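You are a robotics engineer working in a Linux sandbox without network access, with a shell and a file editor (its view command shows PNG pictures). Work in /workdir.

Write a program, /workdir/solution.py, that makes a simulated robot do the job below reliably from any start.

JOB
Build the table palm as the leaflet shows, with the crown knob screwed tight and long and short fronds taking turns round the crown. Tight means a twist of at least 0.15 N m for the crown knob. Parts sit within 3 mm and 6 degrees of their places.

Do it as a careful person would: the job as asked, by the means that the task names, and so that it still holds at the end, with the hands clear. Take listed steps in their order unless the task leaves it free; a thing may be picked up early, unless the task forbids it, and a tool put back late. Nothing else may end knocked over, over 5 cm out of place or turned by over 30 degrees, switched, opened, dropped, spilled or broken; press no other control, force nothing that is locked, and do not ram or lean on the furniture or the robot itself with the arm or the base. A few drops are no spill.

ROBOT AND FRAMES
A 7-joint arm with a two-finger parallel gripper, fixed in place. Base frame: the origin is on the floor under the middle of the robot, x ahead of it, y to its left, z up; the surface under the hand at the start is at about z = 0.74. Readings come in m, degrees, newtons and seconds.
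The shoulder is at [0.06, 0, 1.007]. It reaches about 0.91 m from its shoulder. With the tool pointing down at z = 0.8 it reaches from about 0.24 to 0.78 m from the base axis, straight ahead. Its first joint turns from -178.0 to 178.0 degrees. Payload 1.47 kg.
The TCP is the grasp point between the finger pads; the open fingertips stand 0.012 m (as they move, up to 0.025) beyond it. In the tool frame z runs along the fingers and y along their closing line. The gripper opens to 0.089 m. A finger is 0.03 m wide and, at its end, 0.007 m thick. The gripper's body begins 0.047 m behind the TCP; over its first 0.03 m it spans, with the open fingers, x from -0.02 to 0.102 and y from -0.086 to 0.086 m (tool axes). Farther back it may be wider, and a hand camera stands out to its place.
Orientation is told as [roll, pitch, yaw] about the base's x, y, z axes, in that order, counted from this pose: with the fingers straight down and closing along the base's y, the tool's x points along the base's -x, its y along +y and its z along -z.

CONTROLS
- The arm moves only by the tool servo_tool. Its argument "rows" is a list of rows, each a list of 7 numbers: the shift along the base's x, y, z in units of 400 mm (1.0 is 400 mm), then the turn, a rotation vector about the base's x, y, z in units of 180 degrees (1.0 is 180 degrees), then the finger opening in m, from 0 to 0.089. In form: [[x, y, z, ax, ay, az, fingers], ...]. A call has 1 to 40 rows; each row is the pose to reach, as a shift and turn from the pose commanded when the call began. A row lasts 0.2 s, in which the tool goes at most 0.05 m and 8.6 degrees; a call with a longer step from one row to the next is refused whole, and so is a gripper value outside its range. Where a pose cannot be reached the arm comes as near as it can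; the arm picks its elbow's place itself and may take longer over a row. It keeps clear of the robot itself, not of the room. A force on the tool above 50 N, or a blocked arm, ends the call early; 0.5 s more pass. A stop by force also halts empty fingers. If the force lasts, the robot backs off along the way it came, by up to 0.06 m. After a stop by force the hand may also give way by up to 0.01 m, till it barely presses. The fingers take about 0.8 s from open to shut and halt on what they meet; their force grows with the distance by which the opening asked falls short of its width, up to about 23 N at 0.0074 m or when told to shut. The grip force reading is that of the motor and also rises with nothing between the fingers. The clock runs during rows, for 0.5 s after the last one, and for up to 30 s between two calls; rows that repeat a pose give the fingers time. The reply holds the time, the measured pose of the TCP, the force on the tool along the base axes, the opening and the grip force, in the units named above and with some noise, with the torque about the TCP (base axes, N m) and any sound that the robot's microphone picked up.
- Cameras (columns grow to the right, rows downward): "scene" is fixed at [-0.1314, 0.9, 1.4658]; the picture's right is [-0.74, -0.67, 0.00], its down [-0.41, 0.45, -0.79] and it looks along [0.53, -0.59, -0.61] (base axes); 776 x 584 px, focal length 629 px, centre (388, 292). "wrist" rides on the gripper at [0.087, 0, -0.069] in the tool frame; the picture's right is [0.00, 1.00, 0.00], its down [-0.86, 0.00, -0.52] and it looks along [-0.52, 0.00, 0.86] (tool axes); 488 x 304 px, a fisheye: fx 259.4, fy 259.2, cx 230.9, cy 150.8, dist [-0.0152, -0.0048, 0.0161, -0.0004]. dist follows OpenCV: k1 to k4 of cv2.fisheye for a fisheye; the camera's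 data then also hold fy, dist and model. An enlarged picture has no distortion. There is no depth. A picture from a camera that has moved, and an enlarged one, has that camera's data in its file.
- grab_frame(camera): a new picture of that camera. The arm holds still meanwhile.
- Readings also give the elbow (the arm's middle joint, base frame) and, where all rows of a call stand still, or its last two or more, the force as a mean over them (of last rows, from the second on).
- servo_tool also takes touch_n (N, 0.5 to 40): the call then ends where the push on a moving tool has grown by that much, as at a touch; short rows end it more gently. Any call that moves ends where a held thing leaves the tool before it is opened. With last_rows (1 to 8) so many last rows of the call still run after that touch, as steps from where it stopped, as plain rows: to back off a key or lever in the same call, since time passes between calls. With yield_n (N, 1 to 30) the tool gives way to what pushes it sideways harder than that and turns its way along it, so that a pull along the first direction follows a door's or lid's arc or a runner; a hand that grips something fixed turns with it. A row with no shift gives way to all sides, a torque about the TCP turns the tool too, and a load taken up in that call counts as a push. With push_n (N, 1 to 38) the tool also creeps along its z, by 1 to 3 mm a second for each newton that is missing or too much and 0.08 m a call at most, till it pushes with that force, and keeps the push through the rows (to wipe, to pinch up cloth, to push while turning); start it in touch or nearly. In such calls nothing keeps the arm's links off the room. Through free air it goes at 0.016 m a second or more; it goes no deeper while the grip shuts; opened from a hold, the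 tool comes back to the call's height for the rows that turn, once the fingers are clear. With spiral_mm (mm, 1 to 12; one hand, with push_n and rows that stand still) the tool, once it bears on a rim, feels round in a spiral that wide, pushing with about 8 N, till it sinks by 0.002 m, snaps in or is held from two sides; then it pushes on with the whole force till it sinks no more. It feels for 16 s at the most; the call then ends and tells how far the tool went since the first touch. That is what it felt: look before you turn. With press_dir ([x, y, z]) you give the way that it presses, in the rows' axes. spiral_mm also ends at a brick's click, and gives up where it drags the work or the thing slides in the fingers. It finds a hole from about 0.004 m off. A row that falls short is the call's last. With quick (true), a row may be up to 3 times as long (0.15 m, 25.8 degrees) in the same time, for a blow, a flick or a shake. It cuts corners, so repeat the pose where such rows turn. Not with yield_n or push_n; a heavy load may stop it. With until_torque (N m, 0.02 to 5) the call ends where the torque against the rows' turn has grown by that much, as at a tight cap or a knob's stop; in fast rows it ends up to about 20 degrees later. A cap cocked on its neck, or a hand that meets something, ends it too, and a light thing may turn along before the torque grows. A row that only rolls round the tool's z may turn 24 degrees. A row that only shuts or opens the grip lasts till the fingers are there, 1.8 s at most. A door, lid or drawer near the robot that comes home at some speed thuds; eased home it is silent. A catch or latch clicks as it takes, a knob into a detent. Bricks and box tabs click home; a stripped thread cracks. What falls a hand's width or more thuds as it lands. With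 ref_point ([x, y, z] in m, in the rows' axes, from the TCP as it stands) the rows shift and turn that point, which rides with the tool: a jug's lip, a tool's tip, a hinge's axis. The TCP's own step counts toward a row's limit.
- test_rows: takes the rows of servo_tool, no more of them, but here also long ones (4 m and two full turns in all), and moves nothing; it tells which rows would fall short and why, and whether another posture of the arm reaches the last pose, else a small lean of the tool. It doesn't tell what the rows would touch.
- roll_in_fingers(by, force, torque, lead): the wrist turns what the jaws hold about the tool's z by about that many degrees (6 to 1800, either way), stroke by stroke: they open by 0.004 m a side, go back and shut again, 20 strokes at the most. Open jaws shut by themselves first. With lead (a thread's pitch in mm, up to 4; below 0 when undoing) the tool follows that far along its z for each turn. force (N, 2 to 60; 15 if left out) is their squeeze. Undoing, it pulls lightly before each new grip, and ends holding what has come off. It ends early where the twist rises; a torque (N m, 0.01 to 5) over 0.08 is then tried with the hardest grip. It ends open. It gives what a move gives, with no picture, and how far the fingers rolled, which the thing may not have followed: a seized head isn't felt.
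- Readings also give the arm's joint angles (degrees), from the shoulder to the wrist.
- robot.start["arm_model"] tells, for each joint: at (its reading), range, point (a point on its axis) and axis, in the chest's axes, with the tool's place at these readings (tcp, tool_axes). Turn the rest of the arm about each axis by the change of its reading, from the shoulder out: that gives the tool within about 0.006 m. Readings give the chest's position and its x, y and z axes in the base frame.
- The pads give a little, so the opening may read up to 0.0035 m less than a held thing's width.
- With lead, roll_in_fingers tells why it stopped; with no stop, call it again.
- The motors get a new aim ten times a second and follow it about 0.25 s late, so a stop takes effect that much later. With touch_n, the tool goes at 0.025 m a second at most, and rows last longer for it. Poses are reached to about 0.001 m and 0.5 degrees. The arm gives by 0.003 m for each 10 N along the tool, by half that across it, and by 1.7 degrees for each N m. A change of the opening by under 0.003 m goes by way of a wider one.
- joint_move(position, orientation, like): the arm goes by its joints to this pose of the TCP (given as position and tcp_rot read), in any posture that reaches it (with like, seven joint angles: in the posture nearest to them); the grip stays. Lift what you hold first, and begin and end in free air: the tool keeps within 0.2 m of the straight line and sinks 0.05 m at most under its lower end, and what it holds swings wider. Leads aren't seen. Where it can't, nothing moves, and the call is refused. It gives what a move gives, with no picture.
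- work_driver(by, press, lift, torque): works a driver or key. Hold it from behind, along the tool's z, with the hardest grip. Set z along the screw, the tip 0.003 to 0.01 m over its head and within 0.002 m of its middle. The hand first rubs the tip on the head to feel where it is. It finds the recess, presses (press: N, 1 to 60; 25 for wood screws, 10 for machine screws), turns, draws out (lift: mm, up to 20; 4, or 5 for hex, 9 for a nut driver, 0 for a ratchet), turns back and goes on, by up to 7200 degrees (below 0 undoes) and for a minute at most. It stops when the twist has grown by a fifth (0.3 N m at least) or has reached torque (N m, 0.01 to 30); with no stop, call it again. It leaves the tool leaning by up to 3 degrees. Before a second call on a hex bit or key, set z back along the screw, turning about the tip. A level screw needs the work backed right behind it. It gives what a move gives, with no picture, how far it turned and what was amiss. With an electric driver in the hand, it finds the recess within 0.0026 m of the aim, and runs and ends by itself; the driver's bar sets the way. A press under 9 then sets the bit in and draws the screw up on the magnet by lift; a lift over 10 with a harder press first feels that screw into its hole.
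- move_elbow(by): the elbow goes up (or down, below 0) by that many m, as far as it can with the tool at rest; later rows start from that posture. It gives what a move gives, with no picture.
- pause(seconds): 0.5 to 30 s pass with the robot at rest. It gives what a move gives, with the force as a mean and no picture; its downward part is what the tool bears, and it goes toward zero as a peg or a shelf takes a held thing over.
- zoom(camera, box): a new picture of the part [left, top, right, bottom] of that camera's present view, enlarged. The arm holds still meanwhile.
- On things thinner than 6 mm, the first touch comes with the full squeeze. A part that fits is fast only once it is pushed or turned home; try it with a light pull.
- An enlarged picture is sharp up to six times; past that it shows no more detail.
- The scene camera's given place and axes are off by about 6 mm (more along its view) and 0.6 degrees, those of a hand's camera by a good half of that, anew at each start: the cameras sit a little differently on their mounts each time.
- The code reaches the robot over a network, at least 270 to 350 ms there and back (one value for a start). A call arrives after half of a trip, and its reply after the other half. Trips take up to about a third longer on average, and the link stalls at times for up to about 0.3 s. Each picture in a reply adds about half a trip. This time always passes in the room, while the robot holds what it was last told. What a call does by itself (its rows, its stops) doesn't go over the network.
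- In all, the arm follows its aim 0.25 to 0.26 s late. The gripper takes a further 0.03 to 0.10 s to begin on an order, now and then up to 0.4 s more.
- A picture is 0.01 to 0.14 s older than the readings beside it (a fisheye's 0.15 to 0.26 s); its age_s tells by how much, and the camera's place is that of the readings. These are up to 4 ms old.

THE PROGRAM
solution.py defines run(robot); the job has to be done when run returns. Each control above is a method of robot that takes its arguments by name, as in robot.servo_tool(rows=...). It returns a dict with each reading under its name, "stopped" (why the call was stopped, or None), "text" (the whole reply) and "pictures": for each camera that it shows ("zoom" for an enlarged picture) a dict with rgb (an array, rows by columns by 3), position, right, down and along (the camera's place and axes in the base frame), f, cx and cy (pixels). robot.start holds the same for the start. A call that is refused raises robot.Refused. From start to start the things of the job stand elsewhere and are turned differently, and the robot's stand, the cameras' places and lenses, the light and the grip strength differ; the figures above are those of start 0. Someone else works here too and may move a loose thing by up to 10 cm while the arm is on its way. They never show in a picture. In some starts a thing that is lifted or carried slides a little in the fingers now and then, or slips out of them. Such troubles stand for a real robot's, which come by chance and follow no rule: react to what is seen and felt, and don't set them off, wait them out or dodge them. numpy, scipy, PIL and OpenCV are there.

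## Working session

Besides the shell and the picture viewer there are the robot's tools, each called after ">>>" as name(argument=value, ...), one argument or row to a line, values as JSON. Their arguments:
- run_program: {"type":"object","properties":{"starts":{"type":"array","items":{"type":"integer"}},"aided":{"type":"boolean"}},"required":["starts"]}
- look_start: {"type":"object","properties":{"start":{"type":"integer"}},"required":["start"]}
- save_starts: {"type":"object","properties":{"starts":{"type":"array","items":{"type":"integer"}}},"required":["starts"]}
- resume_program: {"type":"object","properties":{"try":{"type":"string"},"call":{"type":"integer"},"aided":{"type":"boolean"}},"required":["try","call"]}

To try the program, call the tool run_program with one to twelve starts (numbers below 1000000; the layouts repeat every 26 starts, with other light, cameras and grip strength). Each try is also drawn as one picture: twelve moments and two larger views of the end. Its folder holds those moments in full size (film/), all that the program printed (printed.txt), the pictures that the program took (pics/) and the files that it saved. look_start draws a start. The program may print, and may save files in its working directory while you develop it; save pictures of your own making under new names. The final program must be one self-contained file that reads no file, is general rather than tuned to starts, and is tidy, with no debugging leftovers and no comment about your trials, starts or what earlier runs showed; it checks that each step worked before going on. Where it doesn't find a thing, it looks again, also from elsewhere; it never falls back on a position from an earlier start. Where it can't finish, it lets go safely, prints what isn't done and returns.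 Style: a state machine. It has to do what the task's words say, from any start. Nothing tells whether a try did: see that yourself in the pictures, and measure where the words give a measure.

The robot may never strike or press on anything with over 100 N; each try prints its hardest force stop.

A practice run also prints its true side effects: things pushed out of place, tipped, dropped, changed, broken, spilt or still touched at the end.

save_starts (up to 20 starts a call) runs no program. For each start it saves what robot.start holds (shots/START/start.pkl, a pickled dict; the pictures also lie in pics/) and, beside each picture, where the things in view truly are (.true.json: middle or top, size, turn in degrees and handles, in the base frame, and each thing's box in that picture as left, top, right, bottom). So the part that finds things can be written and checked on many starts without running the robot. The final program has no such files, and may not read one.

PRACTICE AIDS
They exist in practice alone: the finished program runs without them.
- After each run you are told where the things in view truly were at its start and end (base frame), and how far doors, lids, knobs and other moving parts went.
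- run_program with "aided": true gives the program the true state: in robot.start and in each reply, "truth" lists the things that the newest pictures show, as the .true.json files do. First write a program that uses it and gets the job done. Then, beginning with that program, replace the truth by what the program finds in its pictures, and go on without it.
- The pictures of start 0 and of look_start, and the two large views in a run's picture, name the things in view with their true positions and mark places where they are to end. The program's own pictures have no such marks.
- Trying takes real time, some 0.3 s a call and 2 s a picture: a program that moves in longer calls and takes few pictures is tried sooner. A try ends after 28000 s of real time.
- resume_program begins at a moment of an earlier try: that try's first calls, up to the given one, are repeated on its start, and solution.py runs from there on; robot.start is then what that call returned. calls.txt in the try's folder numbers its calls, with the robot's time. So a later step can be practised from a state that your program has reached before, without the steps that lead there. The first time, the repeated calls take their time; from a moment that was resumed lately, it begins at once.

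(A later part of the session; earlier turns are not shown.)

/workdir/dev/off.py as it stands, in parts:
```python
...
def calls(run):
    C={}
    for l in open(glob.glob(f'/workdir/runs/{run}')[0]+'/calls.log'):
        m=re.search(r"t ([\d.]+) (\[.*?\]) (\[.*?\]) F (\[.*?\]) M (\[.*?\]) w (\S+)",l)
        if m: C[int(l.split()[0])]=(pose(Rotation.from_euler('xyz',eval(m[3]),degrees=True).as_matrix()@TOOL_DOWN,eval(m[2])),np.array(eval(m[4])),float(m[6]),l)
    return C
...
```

>>> run_program(
  starts=[26,27,28,29,30,31,32,33,34,35,36,37],
  aided=true,
)

```text
start 26: the program ran to its end; ended at 3016 s after 1701 calls; force stops 0; side effects: none; picture: runs/017_start26/film.png
truly, at the start (base frame, m): weighted palm pot middle [0.567, 0.175, 0.851], turned 162.0 degrees; trunk foot middle [0.361, 0.423, 0.761], turned 94.0 degrees; trunk section middle [0.446, 0.347, 0.761], turned -179.0 degrees; trunk section middle [0.557, 0.385, 0.753], turned 161.0 degrees; trunk section middle [0.318, 0.33, 0.761], turned -145.0 degrees; trunk section middle [0.243, 0.602, 0.753], turned -34.0 degrees; coconut ring middle [0.382, 0.206, 0.748], turned -93.0 degrees; slotted crown middle [0.275, 0.434, 0.757], turned 73.0 degrees; long frond middle [0.344, 0.025, 0.775], turned -2.0 degrees; short frond middle [0.292, 0.142, 0.75], turned -153.0 degrees; long frond middle [0.339, -0.105, 0.775], turned -2.0 degrees; short frond middle [0.329, -0.039, 0.794], turned -2.0 degrees; long frond middle [0.503, -0.313, 0.768], turned 157.0 degrees; short frond middle [0.412, -0.31, 0.752], turned -167.0 degrees; long frond middle [0.336, -0.17, 0.775], turned -2.0 degrees; short frond middle [0.466, -0.11, 0.794], turned -2.0 degrees
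truly, at the end (base frame, m): weighted palm pot middle [0.569, 0.182, 0.851], turned 154.0 degrees; trunk foot middle [0.569, 0.182, 0.791], turned 88.0 degrees; trunk section middle [0.569, 0.181, 0.817], turned -158.0 degrees; trunk section middle [0.569, 0.182, 0.844], turned 153.0 degrees; trunk section middle [0.57, 0.181, 0.871], turned -153.0 degrees; trunk section middle [0.569, 0.181, 0.898], turned -45.0 degrees; coconut ring middle [0.57, 0.182, 0.92], turned -102.0 degrees; slotted crown middle [0.569, 0.181, 0.939], turned 66.0 degrees; long frond middle [0.536, 0.106, 0.96], turned -114.0 degrees; short frond middle [0.504, 0.157, 0.979], turned -159.0 degrees; long frond middle [0.644, 0.147, 0.96], turned -24.0 degrees; short frond middle [0.545, 0.247, 0.979], turned 111.0 degrees; long frond middle [0.495, 0.216, 0.96], turned 155.0 degrees; short frond middle [0.635, 0.206, 0.979], turned 21.0 degrees; long frond middle [0.603, 0.256, 0.96], turned 66.0 degrees; short frond middle [0.594, 0.116, 0.979], turned -69.0 degrees

start 27: the program ran to its end; ended at 1357 s after 690 calls; force stops 0; side effects: palm trunk2 on the floor; picture: runs/017_start27/film.png
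truly, at the start (base frame, m): weighted palm pot middle [0.639, 0.137, 0.851], turned -112.0 degrees; trunk foot middle [0.569, 0.37, 0.761], turned 113.0 degrees; trunk section middle [0.633, 0.458, 0.753], turned 127.0 degrees; trunk section middle [0.494, 0.596, 0.753], turned 72.0 degrees; trunk section middle [0.345, 0.439, 0.753], turned 54.0 degrees; trunk section middle [0.576, 0.582, 0.753], turned -106.0 degrees; coconut ring middle [0.351, 0.534, 0.748], turned -97.0 degrees; slotted crown middle [0.446, 0.504, 0.759], turned 6.0 degrees; long frond middle [0.418, 0.169, 0.757], turned 165.0 degrees; short frond middle [0.557, -0.098, 0.794], turned 1.0 degrees; long frond middle [0.43, -0.165, 0.775], turned 1.0 degrees; short frond middle [0.417, -0.1, 0.794], turned 1.0 degrees; long frond middle [0.567, -0.279, 0.757], turned -13.0 degrees; short frond middle [0.556, -0.033, 0.794], turned 1.0 degrees; long frond middle [0.431, -0.23, 0.775], turned 1.0 degrees; short frond middle [0.557, -0.163, 0.794], turned 1.0 degrees
truly, at the end (base frame, m): weighted palm pot middle [0.639, 0.137, 0.851], turned -112.0 degrees; trunk foot middle [0.639, 0.136, 0.791], turned 109.0 degrees; trunk section middle [0.639, 0.137, 0.817], turned 121.0 degrees; trunk section middle [0.639, 0.137, 0.844], turned 85.0 degrees; trunk section middle [0.278, 0.213, 0.013], turned -48.0 degrees; trunk section middle [0.639, 0.137, 0.871], turned -112.0 degrees; coconut ring middle [0.351, 0.534, 0.748], turned -97.0 degrees; slotted crown middle [0.446, 0.504, 0.759], turned 6.0 degrees; long frond middle [0.418, 0.169, 0.757], turned 165.0 degrees; short frond middle [0.557, -0.098, 0.794], turned 1.0 degrees; long frond middle [0.43, -0.165, 0.775], turned 1.0 degrees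; short frond middle [0.417, -0.1, 0.794], turned 1.0 degrees; long frond middle [0.567, -0.279, 0.757], turned -13.0 degrees; short frond middle [0.556, -0.033, 0.794], turned 1.0 degrees; long frond middle [0.431, -0.23, 0.775], turned 1.0 degrees; short frond middle [0.557, -0.163, 0.794], turned 1.0 degrees

start 28: the program ran to its end; ended at 2249 s after 1198 calls; force stops 0; side effects: none; picture: runs/017_start28/film.png
truly, at the start (base frame, m): weighted palm pot middle [0.577, 0.068, 0.851], turned 86.0 degrees; trunk foot middle [0.408, 0.494, 0.761], turned -175.0 degrees; trunk section middle [0.227, 0.299, 0.753], turned 52.0 degrees; trunk section middle [0.279, 0.093, 0.753], turned 17.0 degrees; trunk section middle [0.558, 0.22, 0.753], turned 115.0 degrees; trunk section middle [0.327, 0.266, 0.761], turned -112.0 degrees; coconut ring middle [0.203, 0.439, 0.748], turned 35.0 degrees; slotted crown middle [0.241, 0.198, 0.751], turned 136.0 degrees; long frond middle [0.349, -0.089, 0.775], turned 0.0 degrees; short frond middle [0.477, -0.154, 0.794], turned 0.0 degrees; long frond middle [0.35, -0.219, 0.775], turned 0.0 degrees; short frond middle [0.337, -0.155, 0.794], turned 0.0 degrees; long frond middle [0.527, -0.38, 0.768], turned -17.0 degrees; short frond middle [0.387, 0.001, 0.754], turned 149.0 degrees; long frond middle [0.328, -0.34, 0.761], turned 92.0 degrees; short frond middle [0.478, -0.219, 0.794], turned 0.0 degrees
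truly, at the end (base frame, m): weighted palm pot middle [0.577, 0.067, 0.851], turned 86.0 degrees; trunk foot middle [0.577, 0.067, 0.791], turned 178.0 degrees; trunk section middle [0.577, 0.067, 0.898], turned 36.0 degrees; trunk section middle [0.577, 0.067, 0.844], turned 20.0 degrees; trunk section middle [0.577, 0.067, 0.817], turned 121.0 degrees; trunk section middle [0.577, 0.068, 0.871], turned -104.0 degrees; coconut ring middle [0.577, 0.068, 0.92], turned 29.0 degrees; slotted crown middle [0.577, 0.067, 0.939], turned 136.0 degrees; long frond middle [0.659, 0.068, 0.96], turned 1.0 degrees; short frond middle [0.626, 0.117, 0.979], turned 46.0 degrees; long frond middle [0.576, 0.149, 0.96], turned 91.0 degrees; short frond middle [0.627, 0.018, 0.979], turned -44.0 degrees; long frond middle [0.495, 0.066, 0.96], turned -179.0 degrees; short frond middle [0.528, 0.018, 0.979], turned -134.0 degrees; long frond middle [0.578, -0.015, 0.96], turned -89.0 degrees; short frond middle [0.527, 0.116, 0.979], turned 136.0 degrees

start 29: the program ran to its end; ended at 2204 s after 1216 calls; force stops 0; side effects: palm frond3 on the floor; palm frond5 on the floor; picture: runs/017_start29/film.png
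truly, at the start (base frame, m): weighted palm pot middle [0.636, 0.201, 0.851], turned 85.0 degrees; trunk foot middle [0.333, 0.57, 0.753], turned -115.0 degrees; trunk section middle [0.616, 0.564, 0.753], turned 113.0 degrees; trunk section middle [0.613, 0.329, 0.753], turned -17.0 degrees; trunk section middle [0.371, 0.257, 0.753], turned 173.0 degrees; trunk section middle [0.421, 0.577, 0.761], turned -79.0 degrees; coconut ring middle [0.322, 0.481, 0.748], turned 43.0 degrees; slotted crown middle [0.544, 0.586, 0.759], turned 9.0 degrees; long frond middle [0.423, 0.009, 0.775], turned 4.0 degrees; short frond middle [0.385, 0.129, 0.749], turned 130.0 degrees; long frond middle [0.433, -0.121, 0.775], turned 4.0 degrees; short frond middle [0.415, -0.057, 0.794], turned 4.0 degrees; long frond middle [0.577, -0.175, 0.775], turned 4.0 degrees; short frond middle [0.55, 0.019, 0.794], turned 4.0 degrees; long frond middle [0.438, -0.186, 0.775], turned 4.0 degrees; short frond middle [0.56, -0.111, 0.794], turned 4.0 degrees
truly, at the end (base frame, m): weighted palm pot middle [0.631, 0.194, 0.851], turned 94.0 degrees; trunk foot middle [0.631, 0.193, 0.791], turned -100.0 degrees; trunk section middle [0.631, 0.193, 0.871], turned 119.0 degrees; trunk section middle [0.631, 0.194, 0.817], turned -11.0 degrees; trunk section middle [0.631, 0.194, 0.844], turned -174.0 degrees; trunk section middle [0.632, 0.194, 0.898], turned -77.0 degrees; coconut ring middle [0.631, 0.194, 0.92], turned 51.0 degrees; slotted crown middle [0.631, 0.194, 0.939], turned 18.0 degrees; long frond middle [0.704, 0.156, 0.96], turned -27.0 degrees; short frond middle [0.385, 0.129, 0.749], turned 130.0 degrees; long frond middle [0.668, 0.267, 0.96], turned 63.0 degrees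; long frond middle [0.558, 0.231, 0.96], turned 153.0 degrees; long frond middle [0.593, 0.121, 0.96], turned -117.0 degrees; short frond middle [0.697, 0.215, 0.979], turned 18.0 degrees; crown knob middle [0.631, 0.194, 0.965], turned -30.0 degrees

start 30: the program ran to its end; ended at 1116 s after 583 calls; force stops 0; side effects: none; picture: runs/017_start30/film.png
truly, at the start (base frame, m): weighted palm pot middle [0.515, 0.033, 0.851], turned 19.0 degrees; trunk foot middle [0.238, 0.204, 0.753], turned -118.0 degrees; trunk section middle [0.296, 0.435, 0.761], turned -77.0 degrees; trunk section middle [0.523, 0.194, 0.753], turned -94.0 degrees; trunk section middle [0.548, 0.335, 0.753], turned 103.0 degrees; trunk section middle [0.287, 0.052, 0.753], turned 135.0 degrees; coconut ring middle [0.392, 0.24, 0.756], turned 143.0 degrees; slotted crown middle [0.411, 0.419, 0.759], turned -143.0 degrees; long frond middle [0.332, -0.122, 0.775], turned 0.0 degrees; short frond middle [0.459, -0.187, 0.794], turned 0.0 degrees; long frond middle [0.332, -0.252, 0.775], turned 0.0 degrees; short frond middle [0.316, -0.376, 0.757], turned -46.0 degrees; long frond middle [0.447, -0.445, 0.757], turned -37.0 degrees; short frond middle [0.459, -0.122, 0.794], turned 0.0 degrees; long frond middle [0.332, -0.317, 0.775], turned 0.0 degrees; short frond middle [0.686, -0.255, 0.749], turned 170.0 degrees
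truly, at the end (base frame, m): weighted palm pot middle [0.515, 0.033, 0.851], turned 19.0 degrees; trunk foot middle [0.515, 0.032, 0.791], turned -116.0 degrees; trunk section middle [0.515, 0.033, 0.898], turned -82.0 degrees; trunk section middle [0.516, 0.033, 0.817], turned -95.0 degrees; trunk section middle [0.516, 0.033, 0.871], turned 98.0 degrees; trunk section middle [0.515, 0.033, 0.844], turned 132.0 degrees; coconut ring middle [0.515, 0.032, 0.92], turned 143.0 degrees; slotted crown middle [0.457, 0.357, 0.777], turned -163.0 degrees; long frond middle [0.332, -0.122, 0.775], turned 0.0 degrees; short frond middle [0.459, -0.187, 0.794], turned 0.0 degrees; long frond middle [0.332, -0.252, 0.775], turned 0.0 degrees; short frond middle [0.316, -0.376, 0.757], turned -46.0 degrees; long frond middle [0.447, -0.445, 0.757], turned -37.0 degrees; short frond middle [0.459, -0.122, 0.794], turned 0.0 degrees; long frond middle [0.332, -0.317, 0.775], turned 0.0 degrees; short frond middle [0.686, -0.255, 0.749], turned 170.0 degrees

start 31: the program ran to its end; ended at 1438 s after 769 calls; force stops 0; side effects: none; picture: runs/017_start31/film.png
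truly, at the start (base frame, m): weighted palm pot middle [0.463, 0.084, 0.851], turned 108.0 degrees; trunk foot middle [0.235, 0.305, 0.753], turned -9.0 degrees; trunk section middle [0.409, 0.232, 0.761], turned 110.0 degrees; trunk section middle [0.287, 0.118, 0.753], turned -9.0 degrees; trunk section middle [0.459, 0.448, 0.761], turned -166.0 degrees; trunk section middle [0.24, 0.059, 0.753], turned 97.0 degrees; coconut ring middle [0.344, 0.588, 0.748], turned -45.0 degrees; slotted crown middle [0.336, 0.238, 0.759], turned 74.0 degrees; long frond middle [0.274, -0.095, 0.761], turned -67.0 degrees; short frond middle [0.472, -0.167, 0.794], turned 7.0 degrees; long frond middle [0.353, -0.247, 0.775], turned 7.0 degrees; short frond middle [0.333, -0.184, 0.794], turned 7.0 degrees; long frond middle [0.497, -0.345, 0.761], turned 46.0 degrees; short frond middle [0.465, -0.103, 0.794], turned 7.0 degrees; long frond middle [0.338, -0.377, 0.761], turned 38.0 degrees; short frond middle [0.48, -0.232, 0.794], turned 7.0 degrees
truly, at the end (base frame, m): weighted palm pot middle [0.463, 0.084, 0.851], turned 108.0 degrees; trunk foot middle [0.463, 0.084, 0.791], turned -6.0 degrees; trunk section middle [0.463, 0.084, 0.817], turned 100.0 degrees; trunk section middle [0.463, 0.084, 0.844], turned -5.0 degrees; trunk section middle [0.463, 0.084, 0.898], turned -168.0 degrees; trunk section middle [0.463, 0.084, 0.871], turned 100.0 degrees; coconut ring middle [0.463, 0.084, 0.92], turned -38.0 degrees; slotted crown middle [0.463, 0.084, 0.939], turned 74.0 degrees; long frond middle [0.384, 0.106, 0.96], turned 164.0 degrees; short frond middle [0.498, 0.023, 0.979], turned -61.0 degrees; long frond middle [0.543, 0.062, 0.96], turned -16.0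 degrees; short frond middle [0.429, 0.145, 0.979], turned 119.0 degrees; long frond middle [0.486, 0.163, 0.96], turned 74.0 degrees; short frond middle [0.524, 0.118, 0.979], turned 29.0 degrees; long frond middle [0.441, 0.005, 0.96], turned -106.0 degrees; short frond middle [0.403, 0.05, 0.979], turned -151.0 degrees

start 32: the program ran to its end; ended at 2263 s after 1279 calls; force stops 0; side effects: none; picture: runs/017_start32/film.png
truly, at the start (base frame, m): weighted palm pot middle [0.483, 0.252, 0.851], turned -88.0 degrees; trunk foot middle [0.599, 0.471, 0.753], turned 100.0 degrees; trunk section middle [0.313, 0.661, 0.753], turned 34.0 degrees; trunk section middle [0.473, 0.512, 0.761], turned 167.0 degrees; trunk section middle [0.443, 0.715, 0.753], turned 5.0 degrees; trunk section middle [0.451, 0.446, 0.761], turned -96.0 degrees; coconut ring middle [0.291, 0.545, 0.748], turned -126.0 degrees; slotted crown middle [0.405, 0.603, 0.759], turned -51.0 degrees; long frond middle [0.329, 0.016, 0.761], turned 14.0 degrees; short frond middle [0.647, 0.234, 0.749], turned -116.0 degrees; long frond middle [0.4, -0.069, 0.775], turned 2.0 degrees; short frond middle [0.324, 0.255, 0.749], turned -33.0 degrees; long frond middle [0.639, -0.147, 0.761], turned 166.0 degrees; short frond middle [0.523, 0.066, 0.794], turned 2.0 degrees; long frond middle [0.458, -0.206, 0.768], turned 66.0 degrees; short frond middle [0.527, -0.064, 0.794], turned 2.0 degrees
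truly, at the end (base frame, m): weighted palm pot middle [0.483, 0.251, 0.851], turned -89.0 degrees; trunk foot middle [0.483, 0.251, 0.791], turned -145.0 degrees; trunk section middle [0.483, 0.251, 0.844], turned 40.0 degrees; trunk section middle [0.483, 0.251, 0.871], turned 171.0 degrees; trunk section middle [0.482, 0.25, 0.898], turned 4.0 degrees; trunk section middle [0.483, 0.251, 0.817], turned -96.0 degrees; coconut ring middle [0.483, 0.25, 0.92], turned -122.0 degrees; slotted crown middle [0.483, 0.25, 0.939], turned -54.0 degrees; long frond middle [0.496, 0.332, 0.96], turned 81.0 degrees; short frond middle [0.647, 0.234, 0.749], turned -116.0 degrees; long frond middle [0.564, 0.238, 0.96], turned -9.0 degrees; short frond middle [0.256, 0.236, 0.77], turned -68.0 degrees; long frond middle [0.47, 0.169, 0.96], turned -99.0 degrees; short frond middle [0.523, 0.066, 0.794], turned 2.0 degrees; long frond middle [0.6, 0.475, 0.77], turned -173.0 degrees; short frond middle [0.527, -0.064, 0.794], turned 2.0 degrees

start 33: the program ran to its end; ended at 695 s after 478 calls; force stops 0; side effects: none; picture: runs/017_start33/film.png
truly, at the start (base frame, m): weighted palm pot middle [0.324, 0.089, 0.851], turned 109.0 degrees; trunk foot middle [0.555, 0.204, 0.753], turned -143.0 degrees; trunk section middle [0.352, 0.232, 0.761], turned -50.0 degrees; trunk section middle [0.454, 0.488, 0.761], turned -119.0 degrees; trunk section middle [0.403, 0.388, 0.761], turned -121.0 degrees; trunk section middle [0.532, 0.441, 0.753], turned -58.0 degrees; coconut ring middle [0.216, 0.483, 0.748], turned 153.0 degrees; slotted crown middle [0.559, 0.303, 0.751], turned 21.0 degrees; long frond middle [0.332, -0.072, 0.775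], turned 0.0 degrees; short frond middle [0.543, 0.076, 0.749], turned -16.0 degrees; long frond middle [0.332, -0.202, 0.775], turned 0.0 degrees; short frond middle [0.319, -0.137, 0.794], turned 0.0 degrees; long frond middle [0.485, -0.316, 0.761], turned 145.0 degrees; short frond middle [0.459, -0.072, 0.794], turned 0.0 degrees; long frond middle [0.332, -0.267, 0.775], turned 0.0 degrees; short frond middle [0.291, -0.392, 0.749], turned 0.0 degrees
truly, at the end (base frame, m): weighted palm pot middle [0.324, 0.089, 0.851], turned 109.0 degrees; trunk foot middle [0.555, 0.204, 0.753], turned -143.0 degrees; trunk section middle [0.352, 0.232, 0.761], turned -50.0 degrees; trunk section middle [0.454, 0.488, 0.761], turned -119.0 degrees; trunk section middle [0.403, 0.388, 0.761], turned -121.0 degrees; trunk section middle [0.532, 0.441, 0.753], turned -58.0 degrees; coconut ring middle [0.216, 0.483, 0.748], turned 153.0 degrees; slotted crown middle [0.559, 0.303, 0.751], turned 21.0 degrees; long frond middle [0.332, -0.072, 0.775], turned 0.0 degrees; short frond middle [0.543, 0.076, 0.749], turned -16.0 degrees; long frond middle [0.332, -0.202, 0.775], turned 0.0 degrees; short frond middle [0.319, -0.137, 0.794], turned 0.0 degrees; long frond middle [0.485, -0.316, 0.761], turned 145.0 degrees; short frond middle [0.459, -0.072, 0.794], turned 0.0 degrees; long frond middle [0.332, -0.267, 0.775], turned 0.0 degrees; short frond middle [0.291, -0.392, 0.749], turned 0.0 degrees

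start 34: the program ran to its end; ended at 2256 s after 1163 calls; force stops 0; side effects: none; picture: runs/017_start34/film.png
truly, at the start (base frame, m): weighted palm pot middle [0.516, 0.236, 0.851], turned -116.0 degrees; trunk foot middle [0.363, 0.648, 0.761], turned -86.0 degrees; trunk section middle [0.243, 0.528, 0.753], turned 107.0 degrees; trunk section middle [0.355, 0.319, 0.753], turned -116.0 degrees; trunk section middle [0.542, 0.62, 0.753], turned 52.0 degrees; trunk section middle [0.375, 0.38, 0.761], turned 168.0 degrees; coconut ring middle [0.318, 0.506, 0.756], turned 160.0 degrees; slotted crown middle [0.264, 0.637, 0.755], turned -162.0 degrees; long frond middle [0.332, 0.078, 0.775], turned 0.0 degrees; short frond middle [0.459, 0.013, 0.794], turned 0.0 degrees; long frond middle [0.31, 0.199, 0.757], turned 33.0 degrees; short frond middle [0.319, 0.013, 0.794], turned 0.0 degrees; long frond middle [0.548, -0.211, 0.757], turned 179.0 degrees; short frond middle [0.459, 0.078, 0.794], turned 0.0 degrees; long frond middle [0.332, -0.117, 0.775], turned 0.0 degrees; short frond middle [0.358, -0.209, 0.749], turned -109.0 degrees
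truly, at the end (base frame, m): weighted palm pot middle [0.516, 0.236, 0.851], turned -117.0 degrees; trunk foot middle [0.516, 0.236, 0.791], turned -84.0 degrees; trunk section middle [0.515, 0.236, 0.898], turned 108.0 degrees; trunk section middle [0.515, 0.236, 0.817], turned -120.0 degrees; trunk section middle [0.516, 0.236, 0.871], turned 56.0 degrees; trunk section middle [0.515, 0.236, 0.844], turned 168.0 degrees; coconut ring middle [0.515, 0.236, 0.92], turned 158.0 degrees; slotted crown middle [0.516, 0.236, 0.939], turned -164.0 degrees; long frond middle [0.539, 0.157, 0.96], turned -74.0 degrees; short frond middle [0.549, 0.297, 0.979], turned 61.0 degrees; long frond middle [0.493, 0.315, 0.96], turned 106.0 degrees; short frond middle [0.319, 0.013, 0.794], turned 0.0 degrees; long frond middle [0.437, 0.214, 0.96], turned -164.0 degrees; short frond middle [0.577, 0.202, 0.979], turned -29.0 degrees; long frond middle [0.595, 0.258, 0.96], turned 16.0 degrees; short frond middle [0.358, -0.209, 0.749], turned -109.0 degrees

start 35: the program ran to its end; ended at 2238 s after 1285 calls; force stops 0; side effects: none; picture: runs/017_start35/film.png
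truly, at the start (base frame, m): weighted palm pot middle [0.665, 0.182, 0.851], turned -38.0 degrees; trunk foot middle [0.523, 0.378, 0.761], turned -170.0 degrees; trunk section middle [0.634, 0.574, 0.753], turned -106.0 degrees; trunk section middle [0.645, 0.426, 0.753], turned -39.0 degrees; trunk section middle [0.474, 0.145, 0.753], turned 125.0 degrees; trunk section middle [0.453, 0.532, 0.761], turned -165.0 degrees; coconut ring middle [0.333, 0.498, 0.748], turned 72.0 degrees; slotted crown middle [0.339, 0.343, 0.751], turned -130.0 degrees; long frond middle [0.446, 0.021, 0.775], turned -4.0 degrees; short frond middle [0.335, 0.161, 0.75], turned 118.0 degrees; long frond middle [0.437, -0.109, 0.775], turned -4.0 degrees; short frond middle [0.429, -0.043, 0.794], turned -4.0 degrees; long frond middle [0.562, -0.222, 0.769], turned 151.0 degrees; short frond middle [0.573, 0.012, 0.794], turned -4.0 degrees; long frond middle [0.356, -0.272, 0.768], turned -49.0 degrees; short frond middle [0.564, -0.118, 0.794], turned -4.0 degrees
truly, at the end (base frame, m): weighted palm pot middle [0.665, 0.182, 0.851], turned -38.0 degrees; trunk foot middle [0.665, 0.182, 0.791], turned -171.0 degrees; trunk section middle [0.665, 0.182, 0.898], turned -105.0 degrees; trunk section middle [0.665, 0.182, 0.871], turned -36.0 degrees; trunk section middle [0.665, 0.182, 0.817], turned 117.0 degrees; trunk section middle [0.665, 0.182, 0.844], turned -172.0 degrees; coconut ring middle [0.665, 0.182, 0.92], turned 66.0 degrees; slotted crown middle [0.665, 0.182, 0.939], turned -131.0 degrees; long frond middle [0.728, 0.128, 0.96], turned -41.0 degrees; short frond middle [0.335, 0.161, 0.75], turned 118.0 degrees; long frond middle [0.719, 0.244, 0.96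], turned 49.0 degrees; short frond middle [0.43, -0.041, 0.794], turned -4.0 degrees; long frond middle [0.602, 0.235, 0.96], turned 139.0 degrees; short frond middle [0.735, 0.187, 0.979], turned 4.0 degrees; long frond middle [0.612, 0.119, 0.96], turned -131.0 degrees; short frond middle [0.66, 0.251, 0.979], turned 94.0 degrees

start 36: the program ran to its end; ended at 1437 s after 610 calls; force stops 0; side effects: none; picture: runs/017_start36/film.png
truly, at the start (base frame, m): weighted palm pot middle [0.492, 0.139, 0.851], turned -78.0 degrees; trunk foot middle [0.562, 0.399, 0.753], turned 37.0 degrees; trunk section middle [0.416, 0.287, 0.761], turned 13.0 degrees; trunk section middle [0.576, 0.279, 0.753], turned 75.0 degrees; trunk section middle [0.562, 0.616, 0.753], turned 170.0 degrees; trunk section middle [0.473, 0.507, 0.761], turned 69.0 degrees; coconut ring middle [0.288, 0.452, 0.748], turned 171.0 degrees; slotted crown middle [0.396, 0.548, 0.759], turned 109.0 degrees; long frond middle [0.382, -0.022, 0.775], turned 0.0 degrees; short frond middle [0.509, -0.087, 0.794], turned 0.0 degrees; long frond middle [0.382, -0.152, 0.775], turned 0.0 degrees; short frond middle [0.369, -0.087, 0.794], turned 0.0 degrees; long frond middle [0.549, -0.34, 0.768], turned -58.0 degrees; short frond middle [0.285, 0.079, 0.742], turned 54.0 degrees; long frond middle [0.377, -0.341, 0.757], turned -155.0 degrees; short frond middle [0.509, -0.152, 0.794], turned 0.0 degrees
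truly, at the end (base frame, m): weighted palm pot middle [0.492, 0.139, 0.851], turned -78.0 degrees; trunk foot middle [0.492, 0.139, 0.791], turned 155.0 degrees; trunk section middle [0.492, 0.138, 0.817], turned 28.0 degrees; trunk section middle [0.492, 0.138, 0.844], turned 89.0 degrees; trunk section middle [0.581, 0.699, 0.753], turned 161.0 degrees; trunk section middle [0.492, 0.139, 0.871], turned 78.0 degrees; coconut ring middle [0.288, 0.452, 0.748], turned 171.0 degrees; slotted crown middle [0.396, 0.548, 0.759], turned 109.0 degrees; long frond middle [0.382, -0.022, 0.775], turned 0.0 degrees; short frond middle [0.509, -0.087, 0.794], turned 0.0 degrees; long frond middle [0.382, -0.152, 0.775], turned 0.0 degrees; short frond middle [0.369, -0.087, 0.794], turned 0.0 degrees; long frond middle [0.549, -0.34, 0.768], turned -58.0 degrees; short frond middle [0.285, 0.079, 0.742], turned 54.0 degrees; long frond middle [0.377, -0.341, 0.757], turned -155.0 degrees; short frond middle [0.509, -0.152, 0.794], turned 0.0 degrees

start 37: the program ran to its end; ended at 1513 s after 905 calls; force stops 0; side effects: none; picture: runs/017_start37/film.png
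truly, at the start (base frame, m): weighted palm pot middle [0.454, 0.095, 0.851], turned -93.0 degrees; trunk foot middle [0.611, 0.131, 0.753], turned 31.0 degrees; trunk section middle [0.226, 0.304, 0.753], turned 31.0 degrees; trunk section middle [0.245, 0.136, 0.753], turned -34.0 degrees; trunk section middle [0.359, 0.447, 0.761], turned -161.0 degrees; trunk section middle [0.242, 0.234, 0.753], turned 77.0 degrees; coconut ring middle [0.301, 0.542, 0.748], turned -140.0 degrees; slotted crown middle [0.262, 0.429, 0.755], turned -62.0 degrees; long frond middle [0.331, 0.092, 0.757], turned 89.0 degrees; short frond middle [0.493, -0.143, 0.794], turned 0.0 degrees; long frond middle [0.303, -0.2, 0.761], turned 54.0 degrees; short frond middle [0.271, 0.013, 0.749], turned -76.0 degrees; long frond middle [0.591, -0.087, 0.757], turned 97.0 degrees; short frond middle [0.512, -0.381, 0.75], turned -140.0 degrees; long frond middle [0.286, -0.348, 0.761], turned 47.0 degrees; short frond middle [0.493, -0.208, 0.794], turned 0.0 degrees
truly, at the end (base frame, m): weighted palm pot middle [0.454, 0.095, 0.851], turned -93.0 degrees; trunk foot middle [0.454, 0.095, 0.791], turned 31.0 degrees; trunk section middle [0.454, 0.095, 0.871], turned 28.0 degrees; trunk section middle [0.454, 0.095, 0.817], turned -41.0 degrees; trunk section middle [0.454, 0.096, 0.898], turned -167.0 degrees; trunk section middle [0.454, 0.096, 0.844], turned 76.0 degrees; coconut ring middle [0.455, 0.095, 0.919], turned -139.0 degrees; slotted crown middle [0.454, 0.095, 0.938], turned -61.0 degrees; long frond middle [0.331, 0.092, 0.757], turned 89.0 degrees; short frond middle [0.493, -0.143, 0.794], turned 0.0 degrees; long frond middle [0.303, -0.2, 0.761], turned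 54.0 degrees; short frond middle [0.271, 0.013, 0.749], turned -76.0 degrees; long frond middle [0.591, -0.087, 0.757], turned 97.0 degrees; short frond middle [0.512, -0.381, 0.75], turned -140.0 degrees; long frond middle [0.286, -0.348, 0.761], turned 47.0 degrees; short frond middle [0.493, -0.208, 0.794], turned 0.0 degrees
```

```bash
cd /workdir; cat > dev/tb.sh <<'E'
for d in runs/$1_start*; do echo "== $d $(grep -c '>> survey' $d/notes.txt) surveys, $(tail -1 $d/notes.txt | cut -c1-60)"; grep -E '!!' $d/notes.txt | sed 's/\[\([0-9]*\) v[0-9]*\] !! /\1 /; s/ Lost / L /; s/ Trouble / T /; s/ the / /g; s/trunk //' | cut -c1-70 | tr '\n' ';' ; echo; done
E
bash dev/tb.sh 017
```

```text
== runs/017_start26 6 surveys, [1701 v263] END 16 3015.4 cpu 314
476 plant L long frond does not go in;696 inspect L long frond is not where it was;743 choose L no long frond is in sight and in reach;947 inspect L short frond is not where it was;1487 plant L short frond does not go in;1564 plant T there is no way to where short frond is to go;
== runs/017_start27 13 surveys, [690 v193] END 4 1357.2 cpu 424
60 calibrate L pot's rim is not in sight;207 thread L part has slipped out of fingers;282 pick L section has been moved;334 choose L no section is in sight and in reach;401 choose L no section is in sight and in reach;435 choose L no section is in sight and in reach;473 choose L no section is in sight and in reach;509 choose L no section is in sight and in reach;547 choose L no section is in sight and in reach;583 choose L no section is in sight and in reach;617 choose L no section is in sight and in reach;653 choose L no section is in sight and in reach;689 choose L no section is in sight and in reach;
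== runs/017_start28 7 surveys, [1198 v239] END 16 2248.4 cpu 323
66 calibrate L pot's rim is not in sight;305 pick L coconut ring has been moved;448 screw L part has slipped out of fingers;723 inspect L long frond is not where it was;1006 inspect L short frond is not where it was;1075 park L part has slipped out of fingers;
== runs/017_start29 12 surveys, [1216 v292] END 13 2204.0 cpu 388
219 choose L no coconut ring is in sight and in reach;354 check_knob L crown knob is not seen in its place;554 inspect L long frond is not where it was;711 plant L part has slipped out of fingers;778 inspect_holder L holder is not where it was;839 inspect_holder L holder is not where it was;906 inspect_holder L holder is not where it was;965 inspect_holder L holder is not where it was;1030 inspect_holder L holder is not where it was;1089 inspect_holder L holder is not where it was;1150 inspect_holder L holder is not where it was;1215 inspect_holder L holder is not where it was;
== runs/017_start30 9 surveys, [583 v146] END 6 1116.3 cpu 305
280 thread L part has slipped out of fingers;318 choose L no crown is in sight and in reach;352 choose L no crown is in sight and in reach;392 choose L no crown is in sight and in reach;428 choose L no crown is in sight and in reach;470 choose L no crown is in sight and in reach;508 choose L no crown is in sight and in reach;546 choose L no crown is in sight and in reach;582 choose L no crown is in sight and in reach;
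== runs/017_start31 1 surveys, [769 v126] END 16 1437.5 cpu 144

== runs/017_start32 11 surveys, [1279 v265] END 11 2262.9 cpu 377
135 inspect L section is not where it was;212 pick L section is not where it was;421 check_knob L crown knob is not seen in its place;666 check_frond L long frond is not seen in its place;881 turn_over T there is no way to where long frond is to go;906 turn_over L part has slipped out of fingers;971 choose L no long frond is in sight and in reach;1028 choose L no long frond is in sight and in reach;1087 inspect L long frond is not where it was;1150 choose L no long frond is in sight and in reach;1211 choose L no long frond is in sight and in reach;1278 choose L no long frond is in sight and in reach;
== runs/017_start33 9 surveys, [478 v144] END 0 694.4 cpu 33
55 calibrate L pictures of gravel do not agree;108 calibrate L pictures of gravel do not agree;163 calibrate L pictures of gravel do not agree;218 calibrate L pictures of gravel do not agree;269 calibrate L pictures of gravel do not agree;322 calibrate L pictures of gravel do not agree;371 calibrate L pictures of gravel do not agree;426 calibrate L pictures of gravel do not agree;477 calibrate L pictures of gravel do not agree;
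== runs/017_start34 10 surveys, [1163 v276] END 14 2255.5 cpu 408
398 screw L crown knob does not go in;722 inspect L short frond is not where it was;777 inspect L short frond is not where it was;832 inspect L short frond is not where it was;887 inspect L short frond is not where it was;942 inspect L short frond is not where it was;997 inspect L short frond is not where it was;1052 inspect L short frond is not where it was;1107 inspect L short frond is not where it was;1162 inspect L short frond is not where it was;
== runs/017_start35 5 surveys, [1285 v212] END 14 2237.6 cpu 237
72 calibrate L pot's rim is not in sight;225 pick L fingers have no proper hold of section;678 inspect L long frond is not where it was;775 inspect L long frond is not where it was;1135 plant T there is no way to where short frond is to go;1165 plant T there is no way to where short frond is to go;1202 plant T there is no way to where short frond is to go;1234 plant T there is no way to where short frond is to go;1272 plant T there is no way to where short frond is to go;
== runs/017_start36 9 surveys, [610 v166] END 4 1436.8 cpu 622
203 pick L section has been moved;253 choose L no section is in sight and in reach;305 choose L no section is in sight and in reach;351 choose L no section is in sight and in reach;403 choose L no section is in sight and in reach;455 choose L no section is in sight and in reach;505 choose L no section is in sight and in reach;559 choose L no section is in sight and in reach;607 choose L no section is in sight and in reach;
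== runs/017_start37 7 surveys, [905 v154] END 7 1513.2 cpu 207
188 pick L section has been moved;445 screw L crown knob does not go in;502 screw L part has slipped out of fingers;552 pick L fingers have no proper hold of crown knob;604 screw L part has slipped out of fingers;731 tighten T knob does not come tight;731 choose L no crown knob is in sight and in reach;897 screw L crown knob does not go in;
```

```bash
cd /workdir; cat > dev/cl.sh <<'E'
# run start from to
sed -n "$3,$4p" runs/$1_start$2/calls.log | grep -v " zoom " | sed 's/\["joints.*//; s/STOP stopped in row \([0-9]*\): \(.\{0,40\}\).*/STOP\1 \2/; s/the force on the tool changed by as much/touch/; s/ servo_tool//; s/ M \[[^]]*\]//; s/.rows.: //; s/.touch_n.: /t/; s/, /,/g' | cut -c1-${5:-190}
E
for a in "27 203 207" "28 444 448" "28 1071 1075" "29 707 711" "30 276 280" "32 902 906" "37 498 502" "37 600 604"; do echo "-- $a"; bash dev/cl.sh 017 $a; done; grep -h "held thing" runs/017_start27/calls.log | cut -c150-700
```

```text
-- 27 203 207
203 pick {2} t 359.1 [0.3455,0.44,0.7736] [0.0,0.2,-179.8] F [-0.12,-0.18,0.26] w 0.0366 27.3  
204 lift {1} t 360.6 [0.3458,0.4396,0.7773] [0.0,0.2,-179.8] F [-0.9,0.1,-0.1] w 0.0366 27.4  
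205 lift {5} t 362.4 [0.346,0.4395,0.8014] [0.0,0.2,-179.8] F [-0.8,-0.6,0.1] w 0.0366 27.5  
206 lift {1} t 363.5 [0.3464,0.439,0.8242] [0.0,0.2,-179.9] F [0.6,0.0,0.0] w 0.0366 27.6  
207 thread {17} t 367.8 [0.6272,0.1575,1.0419] [0.0,-0.4,179.7] F [1.1,-3.2,-0.9] w 0.0 23.0 STOP16 the held thing left the tool; the comman
-- 28 444 448
444 pick {2} t 748.7 [0.3428,0.1508,0.7718] [-0.1,0.1,-107.2] F [0.47,0.21,-0.08] w 0.0253 27.9  
445 lift {1} t 750.0 [0.343,0.1498,0.7754] [-0.1,0.1,-107.2] F [-0.2,0.0,-1.3] w 0.0253 28.5  
446 lift {5} t 751.9 [0.3427,0.151,0.8006] [-0.1,0.1,-107.2] F [-0.1,0.1,-1.0] w 0.0253 27.9  
447 lift {1} t 752.9 [0.3437,0.1502,0.8239] [-0.1,0.1,-107.2] F [-0.4,0.2,-0.3] w 0.0253 27.9  
448 screw {12} t 756.2 [0.5628,0.0741,1.0215] [0.1,-0.2,-133.9] F [0.3,-1.4,-1.3] w 0.0 22.1 STOP12 the held thing left the tool; the comman
-- 28 1071 1075
1071 pick {2} t 2026.3 [0.4047,-0.0166,0.7777] [18.7,-23.2,-92.1] F [-0.12,0.08,-0.01] w 0.0127 27.7  
1072 lift {1} t 2027.7 [0.4057,-0.016,0.7811] [18.7,-23.2,-92.1] F [0.0,0.3,0.2] w 0.0127 28.0  
1073 lift {5} t 2029.6 [0.4048,-0.0163,0.8051] [18.7,-23.2,-92.1] F [-0.1,0.2,-0.2] w 0.0127 27.7  
1074 lift {1} t 2030.7 [0.4046,-0.0154,0.8295] [18.7,-23.1,-92.1] F [0.7,-0.1,-0.1] w 0.0127 27.9  
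1075 park {31} t 2037.7 [0.4253,-0.1968,1.0047] [52.4,10.1,161.6] F [-1.1,-1.0,-1.0] w 0.0 22.7 STOP22 the held thing left the tool; the comman
-- 29 707 711
707 pick {2} t 1344.2 [0.4726,0.4456,0.817] [6.8,16.9,-153.3] F [0.0,-0.11,-0.21] w 0.0081 27.9  
708 lift {1} t 1345.6 [0.4726,0.4454,0.8205] [6.7,17.1,-153.3] F [0.0,0.4,-1.9] w 0.0081 27.7  
709 lift {5} t 1347.4 [0.4728,0.4452,0.8451] [6.5,16.6,-153.4] F [0.9,-0.6,-3.0] w 0.0081 27.9  
710 lift {1} t 1348.4 [0.4718,0.4455,0.87] [6.0,16.6,-153.5] F [0.8,0.8,-3.5] w 0.0083 27.9  
711 plant {20} t 1353.3 [0.5552,0.2166,1.1315] [0.2,19.7,-83.0] F [-0.3,0.1,-1.1] w 0.0 22.7 STOP19 the held thing left the tool; the comman
-- 30 276 280
276 pick {2} t 477.5 [0.4102,0.4194,0.773] [-0.2,-0.2,-90.0] F [0.05,0.1,0.17] w 0.0581 27.6  
277 lift {1} t 479.3 [0.4107,0.42,0.7772] [-0.2,-0.2,-90.0] F [0.9,-0.1,-1.1] w 0.0581 27.6  
278 lift {5} t 481.2 [0.4099,0.4189,0.8011] [-0.2,-0.3,-90.0] F [0.5,0.5,-0.5] w 0.0581 27.7  
279 lift {1} t 482.2 [0.4099,0.4188,0.826] [-0.2,-0.3,-90.0] F [0.1,0.6,-1.0] w 0.0581 27.6  
280 thread {16} t 485.8 [0.5205,0.169,1.0118] [-0.1,0.3,-90.5] F [3.4,-5.4,0.9] w 0.0 22.4 STOP13 the held thing left the tool; the comman
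-- 32 902 906
902 pick {2} t 1602.3 [0.4354,-0.2613,0.7725] [8.9,-38.1,62.7] F [-0.06,-0.14,0.14] w 0.0079 22.6  
903 lift {1} t 1603.5 [0.4355,-0.2615,0.7769] [8.9,-38.1,62.7] F [0.6,0.5,0.1] w 0.0079 21.9  
904 lift {5} t 1605.4 [0.4352,-0.2612,0.7999] [8.9,-38.1,62.7] F [-0.4,0.0,-0.4] w 0.0079 23.1  
905 lift {1} t 1606.4 [0.4356,-0.2605,0.8245] [9.0,-38.1,62.6] F [-0.5,-0.2,-0.6] w 0.0079 22.5  
906 turn_over {40} t 1615.8 [0.4253,0.4665,0.9403] [0.6,85.3,-179.6] F [-0.8,0.0,0.4] w 0.0 13.9  
-- 37 498 502
498 pick {2} t 828.7 [0.3771,0.3301,0.7803] [0.0,0.1,-150.1] F [0.11,-0.03,-0.19] w 0.026 21.3  
499 lift {1} t 830.0 [0.3767,0.3302,0.7845] [0.0,0.1,-150.1] F [0.0,-0.5,-0.8] w 0.026 21.3  
500 lift {5} t 831.9 [0.3769,0.3307,0.8091] [0.0,0.1,-150.1] F [-0.6,0.0,-0.9] w 0.026 20.1  
501 lift {1} t 832.9 [0.3773,0.3301,0.8327] [0.0,0.1,-150.1] F [0.3,0.0,-1.0] w 0.026 20.9  
502 screw {13} t 835.3 [0.386,0.3214,1.04] [0.1,0.7,-150.3] F [3.9,-3.6,0.9] w 0.0002 17.4 STOP7 the held thing left the tool; the comman
-- 37 600 604
600 pick {2} t 1010.2 [0.2485,0.354,0.7729] [-0.1,-0.1,-150.0] F [-0.13,-0.04,0.3] w 0.0323 20.8  
601 lift {1} t 1011.5 [0.2484,0.3535,0.7758] [-0.1,-0.1,-150.0] F [-0.4,-0.3,0.0] w 0.0323 21.0  
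602 lift {5} t 1013.4 [0.249,0.3531,0.8009] [-0.2,0.0,-150.0] F [-0.4,-1.0,-0.2] w 0.0323 21.0  
603 lift {1} t 1014.4 [0.2482,0.3528,0.8255] [-0.1,-0.1,-150.0] F [-0.4,0.5,0.5] w 0.0323 21.2  
604 screw {16} t 1017.2 [0.2562,0.3494,1.0393] [-0.1,0.1,-150.2] F [1.4,-0.5,0.7] w 0.0002 11.5 STOP8 the held thing left the tool; the comman
ed in row 16: the held thing left the tool; the commanded pose is now the measured one ["joints allow a turn about the tool's z of: [160.0, -200.0]", 'heard: thud, thud', 'stopped in row 16: the held thing left the tool; the commanded pose is now the measured one']
```

```bash
cd /workdir; cat > dev/nt.sh <<'E'
# run start from to
awk -v a=$3 -v b=$4 '{n=substr($1,2)+0; if(n>=a&&n<=b) print}' runs/$1_start$2/notes.txt | sed 's/\[\([0-9]*\) \(v[0-9]*\)\] */\1 \2 /; s/  */ /g; s/\[ /[/g; s/ frond//; s/trunk //; s/| truth/|/g' | cut -c1-${5:-150}
E
bash dev/nt.sh 017 33 0 110; bash dev/cl.sh 017 33 37 55 120; echo; bash dev/nt.sh 017 36 195 256 260; echo;  bash dev/nt.sh 017 34 712 780 200
```

```text
0 v0 >> survey t 0.0
40 v11 >> calibrate t 52.8
55 v16 !! calibrate Lost the pictures of the gravel do not agree
55 v16 >> recover t 81.7
55 v16 >> survey t 81.7
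91 v27 >> calibrate t 127.8
108 v32 !! calibrate Lost the pictures of the gravel do not agree
108 v32 >> recover t 158.6
108 v32 >> survey t 158.6
38 survey {6} t 51.7 [0.4483,-0.3857,1.1039] [0.4,34.0,135.1] F [0.3,0.7,-0.3] w 0.0884 0.0  
39 survey {1} t 52.8 [0.4486,-0.3853,1.1039] [0.4,34.0,135.2] F [-0.06,0.14,0.16] w 0.0884 0.1  
41 calibrate {14} t 59.1 [0.3267,0.0938,1.0339] [-0.1,3.0,-160.4] F [-0.7,-0.9,-0.9] w 0.0884 0.1  
42 calibrate {1} t 60.2 [0.3272,0.0932,1.0343] [-0.1,3.0,-160.4] F [0.33,0.48,0.01] w 0.0884 0.1  
44 calibrate {7} t 62.9 [0.228,0.2647,0.9741] [0.0,9.9,-160.1] F [0.7,0.2,-0.6] w 0.0884 0.0  
45 calibrate {1} t 64.0 [0.2281,0.2646,0.9742] [0.0,10.0,-160.1] F [-0.32,0.26,0.12] w 0.0884 0.1  
47 calibrate {14} t 68.2 [0.3013,0.1639,1.0086] [0.1,0.0,-70.4] F [-0.4,-0.3,-0.2] w 0.0884 0.0  
48 calibrate {1} t 69.2 [0.3013,0.1639,1.0085] [0.1,0.0,-70.5] F [-0.04,0.06,-0.08] w 0.0884 0.0  
50 calibrate {24} t 75.4 [0.3523,0.0273,1.0099] [-0.3,-0.1,109.8] F [0.1,0.3,-0.5] w 0.0884 0.0  
51 calibrate {1} t 76.5 [0.3523,0.0274,1.0099] [-0.3,-0.1,109.8] F [-0.13,0.06,0.27] w 0.0884 0.1  
53 calibrate {14} t 80.7 [0.3565,-0.0985,0.9715] [0.0,10.1,-160.6] F [-1.0,-0.4,-0.1] w 0.0884 0.2  
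54 calibrate {1} t 81.7 [0.3565,-0.0983,0.9717] [0.0,10.1,-160.6] F [0.1,-0.06,0.31] w 0.0884 0.0  

200 v45 refit q1.00 moved 0.6 [561.9 616.4 739.4] yaw0 tilt0.0 | d[-0.1 0.4 -0.1] yaw170 tilt0
200 v45 >> pick section t 353.1
200 v45 plan thread cost 4.1 tilt 20/20 tip [9. 9. 14.] x [0.7 0.7 0.3] goal [491.8 138.8 961.6] yaw0 tilt0.0
203 v46 !! pick Lost the section has been moved
203 v46 >> recover section t 361.1
203 v46 >> survey section t 361.1
239 v57 pot [-2.2 -3.2 0. ]
239 v57 >> map_table section t 410.3
239 v57 map [('cocori', 0.93), ('crowcr', 1.0), ('crowkn', 0.89), ('longfr', 0.93), ('longfr', 0.93), ('longfr', 0.93), ('longfr', 0.93), ('shorfr', 0.93), ('shorfr', 0.93), ('shorfr', 0.93), ('shorfr', 0.93), ('trunse', 0.95)] cpu 22
239 v57 >> choose section t 410.3
239 v57 >> inspect section t 410.3
247 v59 refit q1.00 moved 0.8 [581. 699.5 739.3] yaw0 tilt0.0 | d[-0. 0.5 -0.2] yaw161 tilt0
247 v59 >> choose section t 444.2
247 v59 >> inspect section t 444.2
253 v61 refit q1.00 moved 0.3 [581.3 699.5 739.3] yaw0 tilt0.0 | d[0.3 0.5 -0.2] yaw161 tilt0
253 v61 >> choose section t 469.9
253 v61 !! choose Lost no section is in sight and in reach
253 v61 >> recover section t 469.9
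253 v61 >> survey section t 469.9

716 v130 refit q0.96 moved 0.7 [270.2 13. 766.2] yaw0 tilt3.6 | d[1. 0.3 0.2] yaw0 tilt3
716 v130 >> choose short t 1327.2
716 v130 >> inspect short t 1327.2
722 v132 refit None
722 v132 !! inspect Lost the short is not where it was
722 v132 >> recover short t 1353.9
722 v132 >> survey short t 1353.9
756 v143 pot [-0.5 4. 0. ]
756 v143 >> map_table short t 1399.0
756 v143 map [('shorfr', 0.79), ('shorfr', 0.8), ('shorfr', 0.83), ('shorfr', 0.92), ('shorfr', 0.93)] cpu 13
756 v143 >> measure_crown short t 1399.0
765 v146 crownfit (array([-0.1, -0.1, 0. ]), np.float64(-3.2), ' | d[-0.5 0.4 0.1] yaw-164 tilt0', 'my yaw', np.float64(-29.2))
765 v146 crown [515.5 236.4 928.1] yaw-29 tilt0.0 | d[-0.5 0.4 0.1] yaw-164 tilt0
765 v146 >> choose short t 1426.4
765 v146 >> inspect short t 1426.4
771 v148 refit q0.96 moved 1.3 [270.3 12.8 766.3] yaw0 tilt3.5 | d[0.9 0. 0.3] yaw0 tilt3
771 v148 >> choose short t 1439.9
771 v148 >> inspect short t 1439.9
777 v150 refit None
777 v150 !! inspect Lost the short is not where it was
777 v150 >> recover short t 1453.8
777 v150 >> survey short t 1453.8
```

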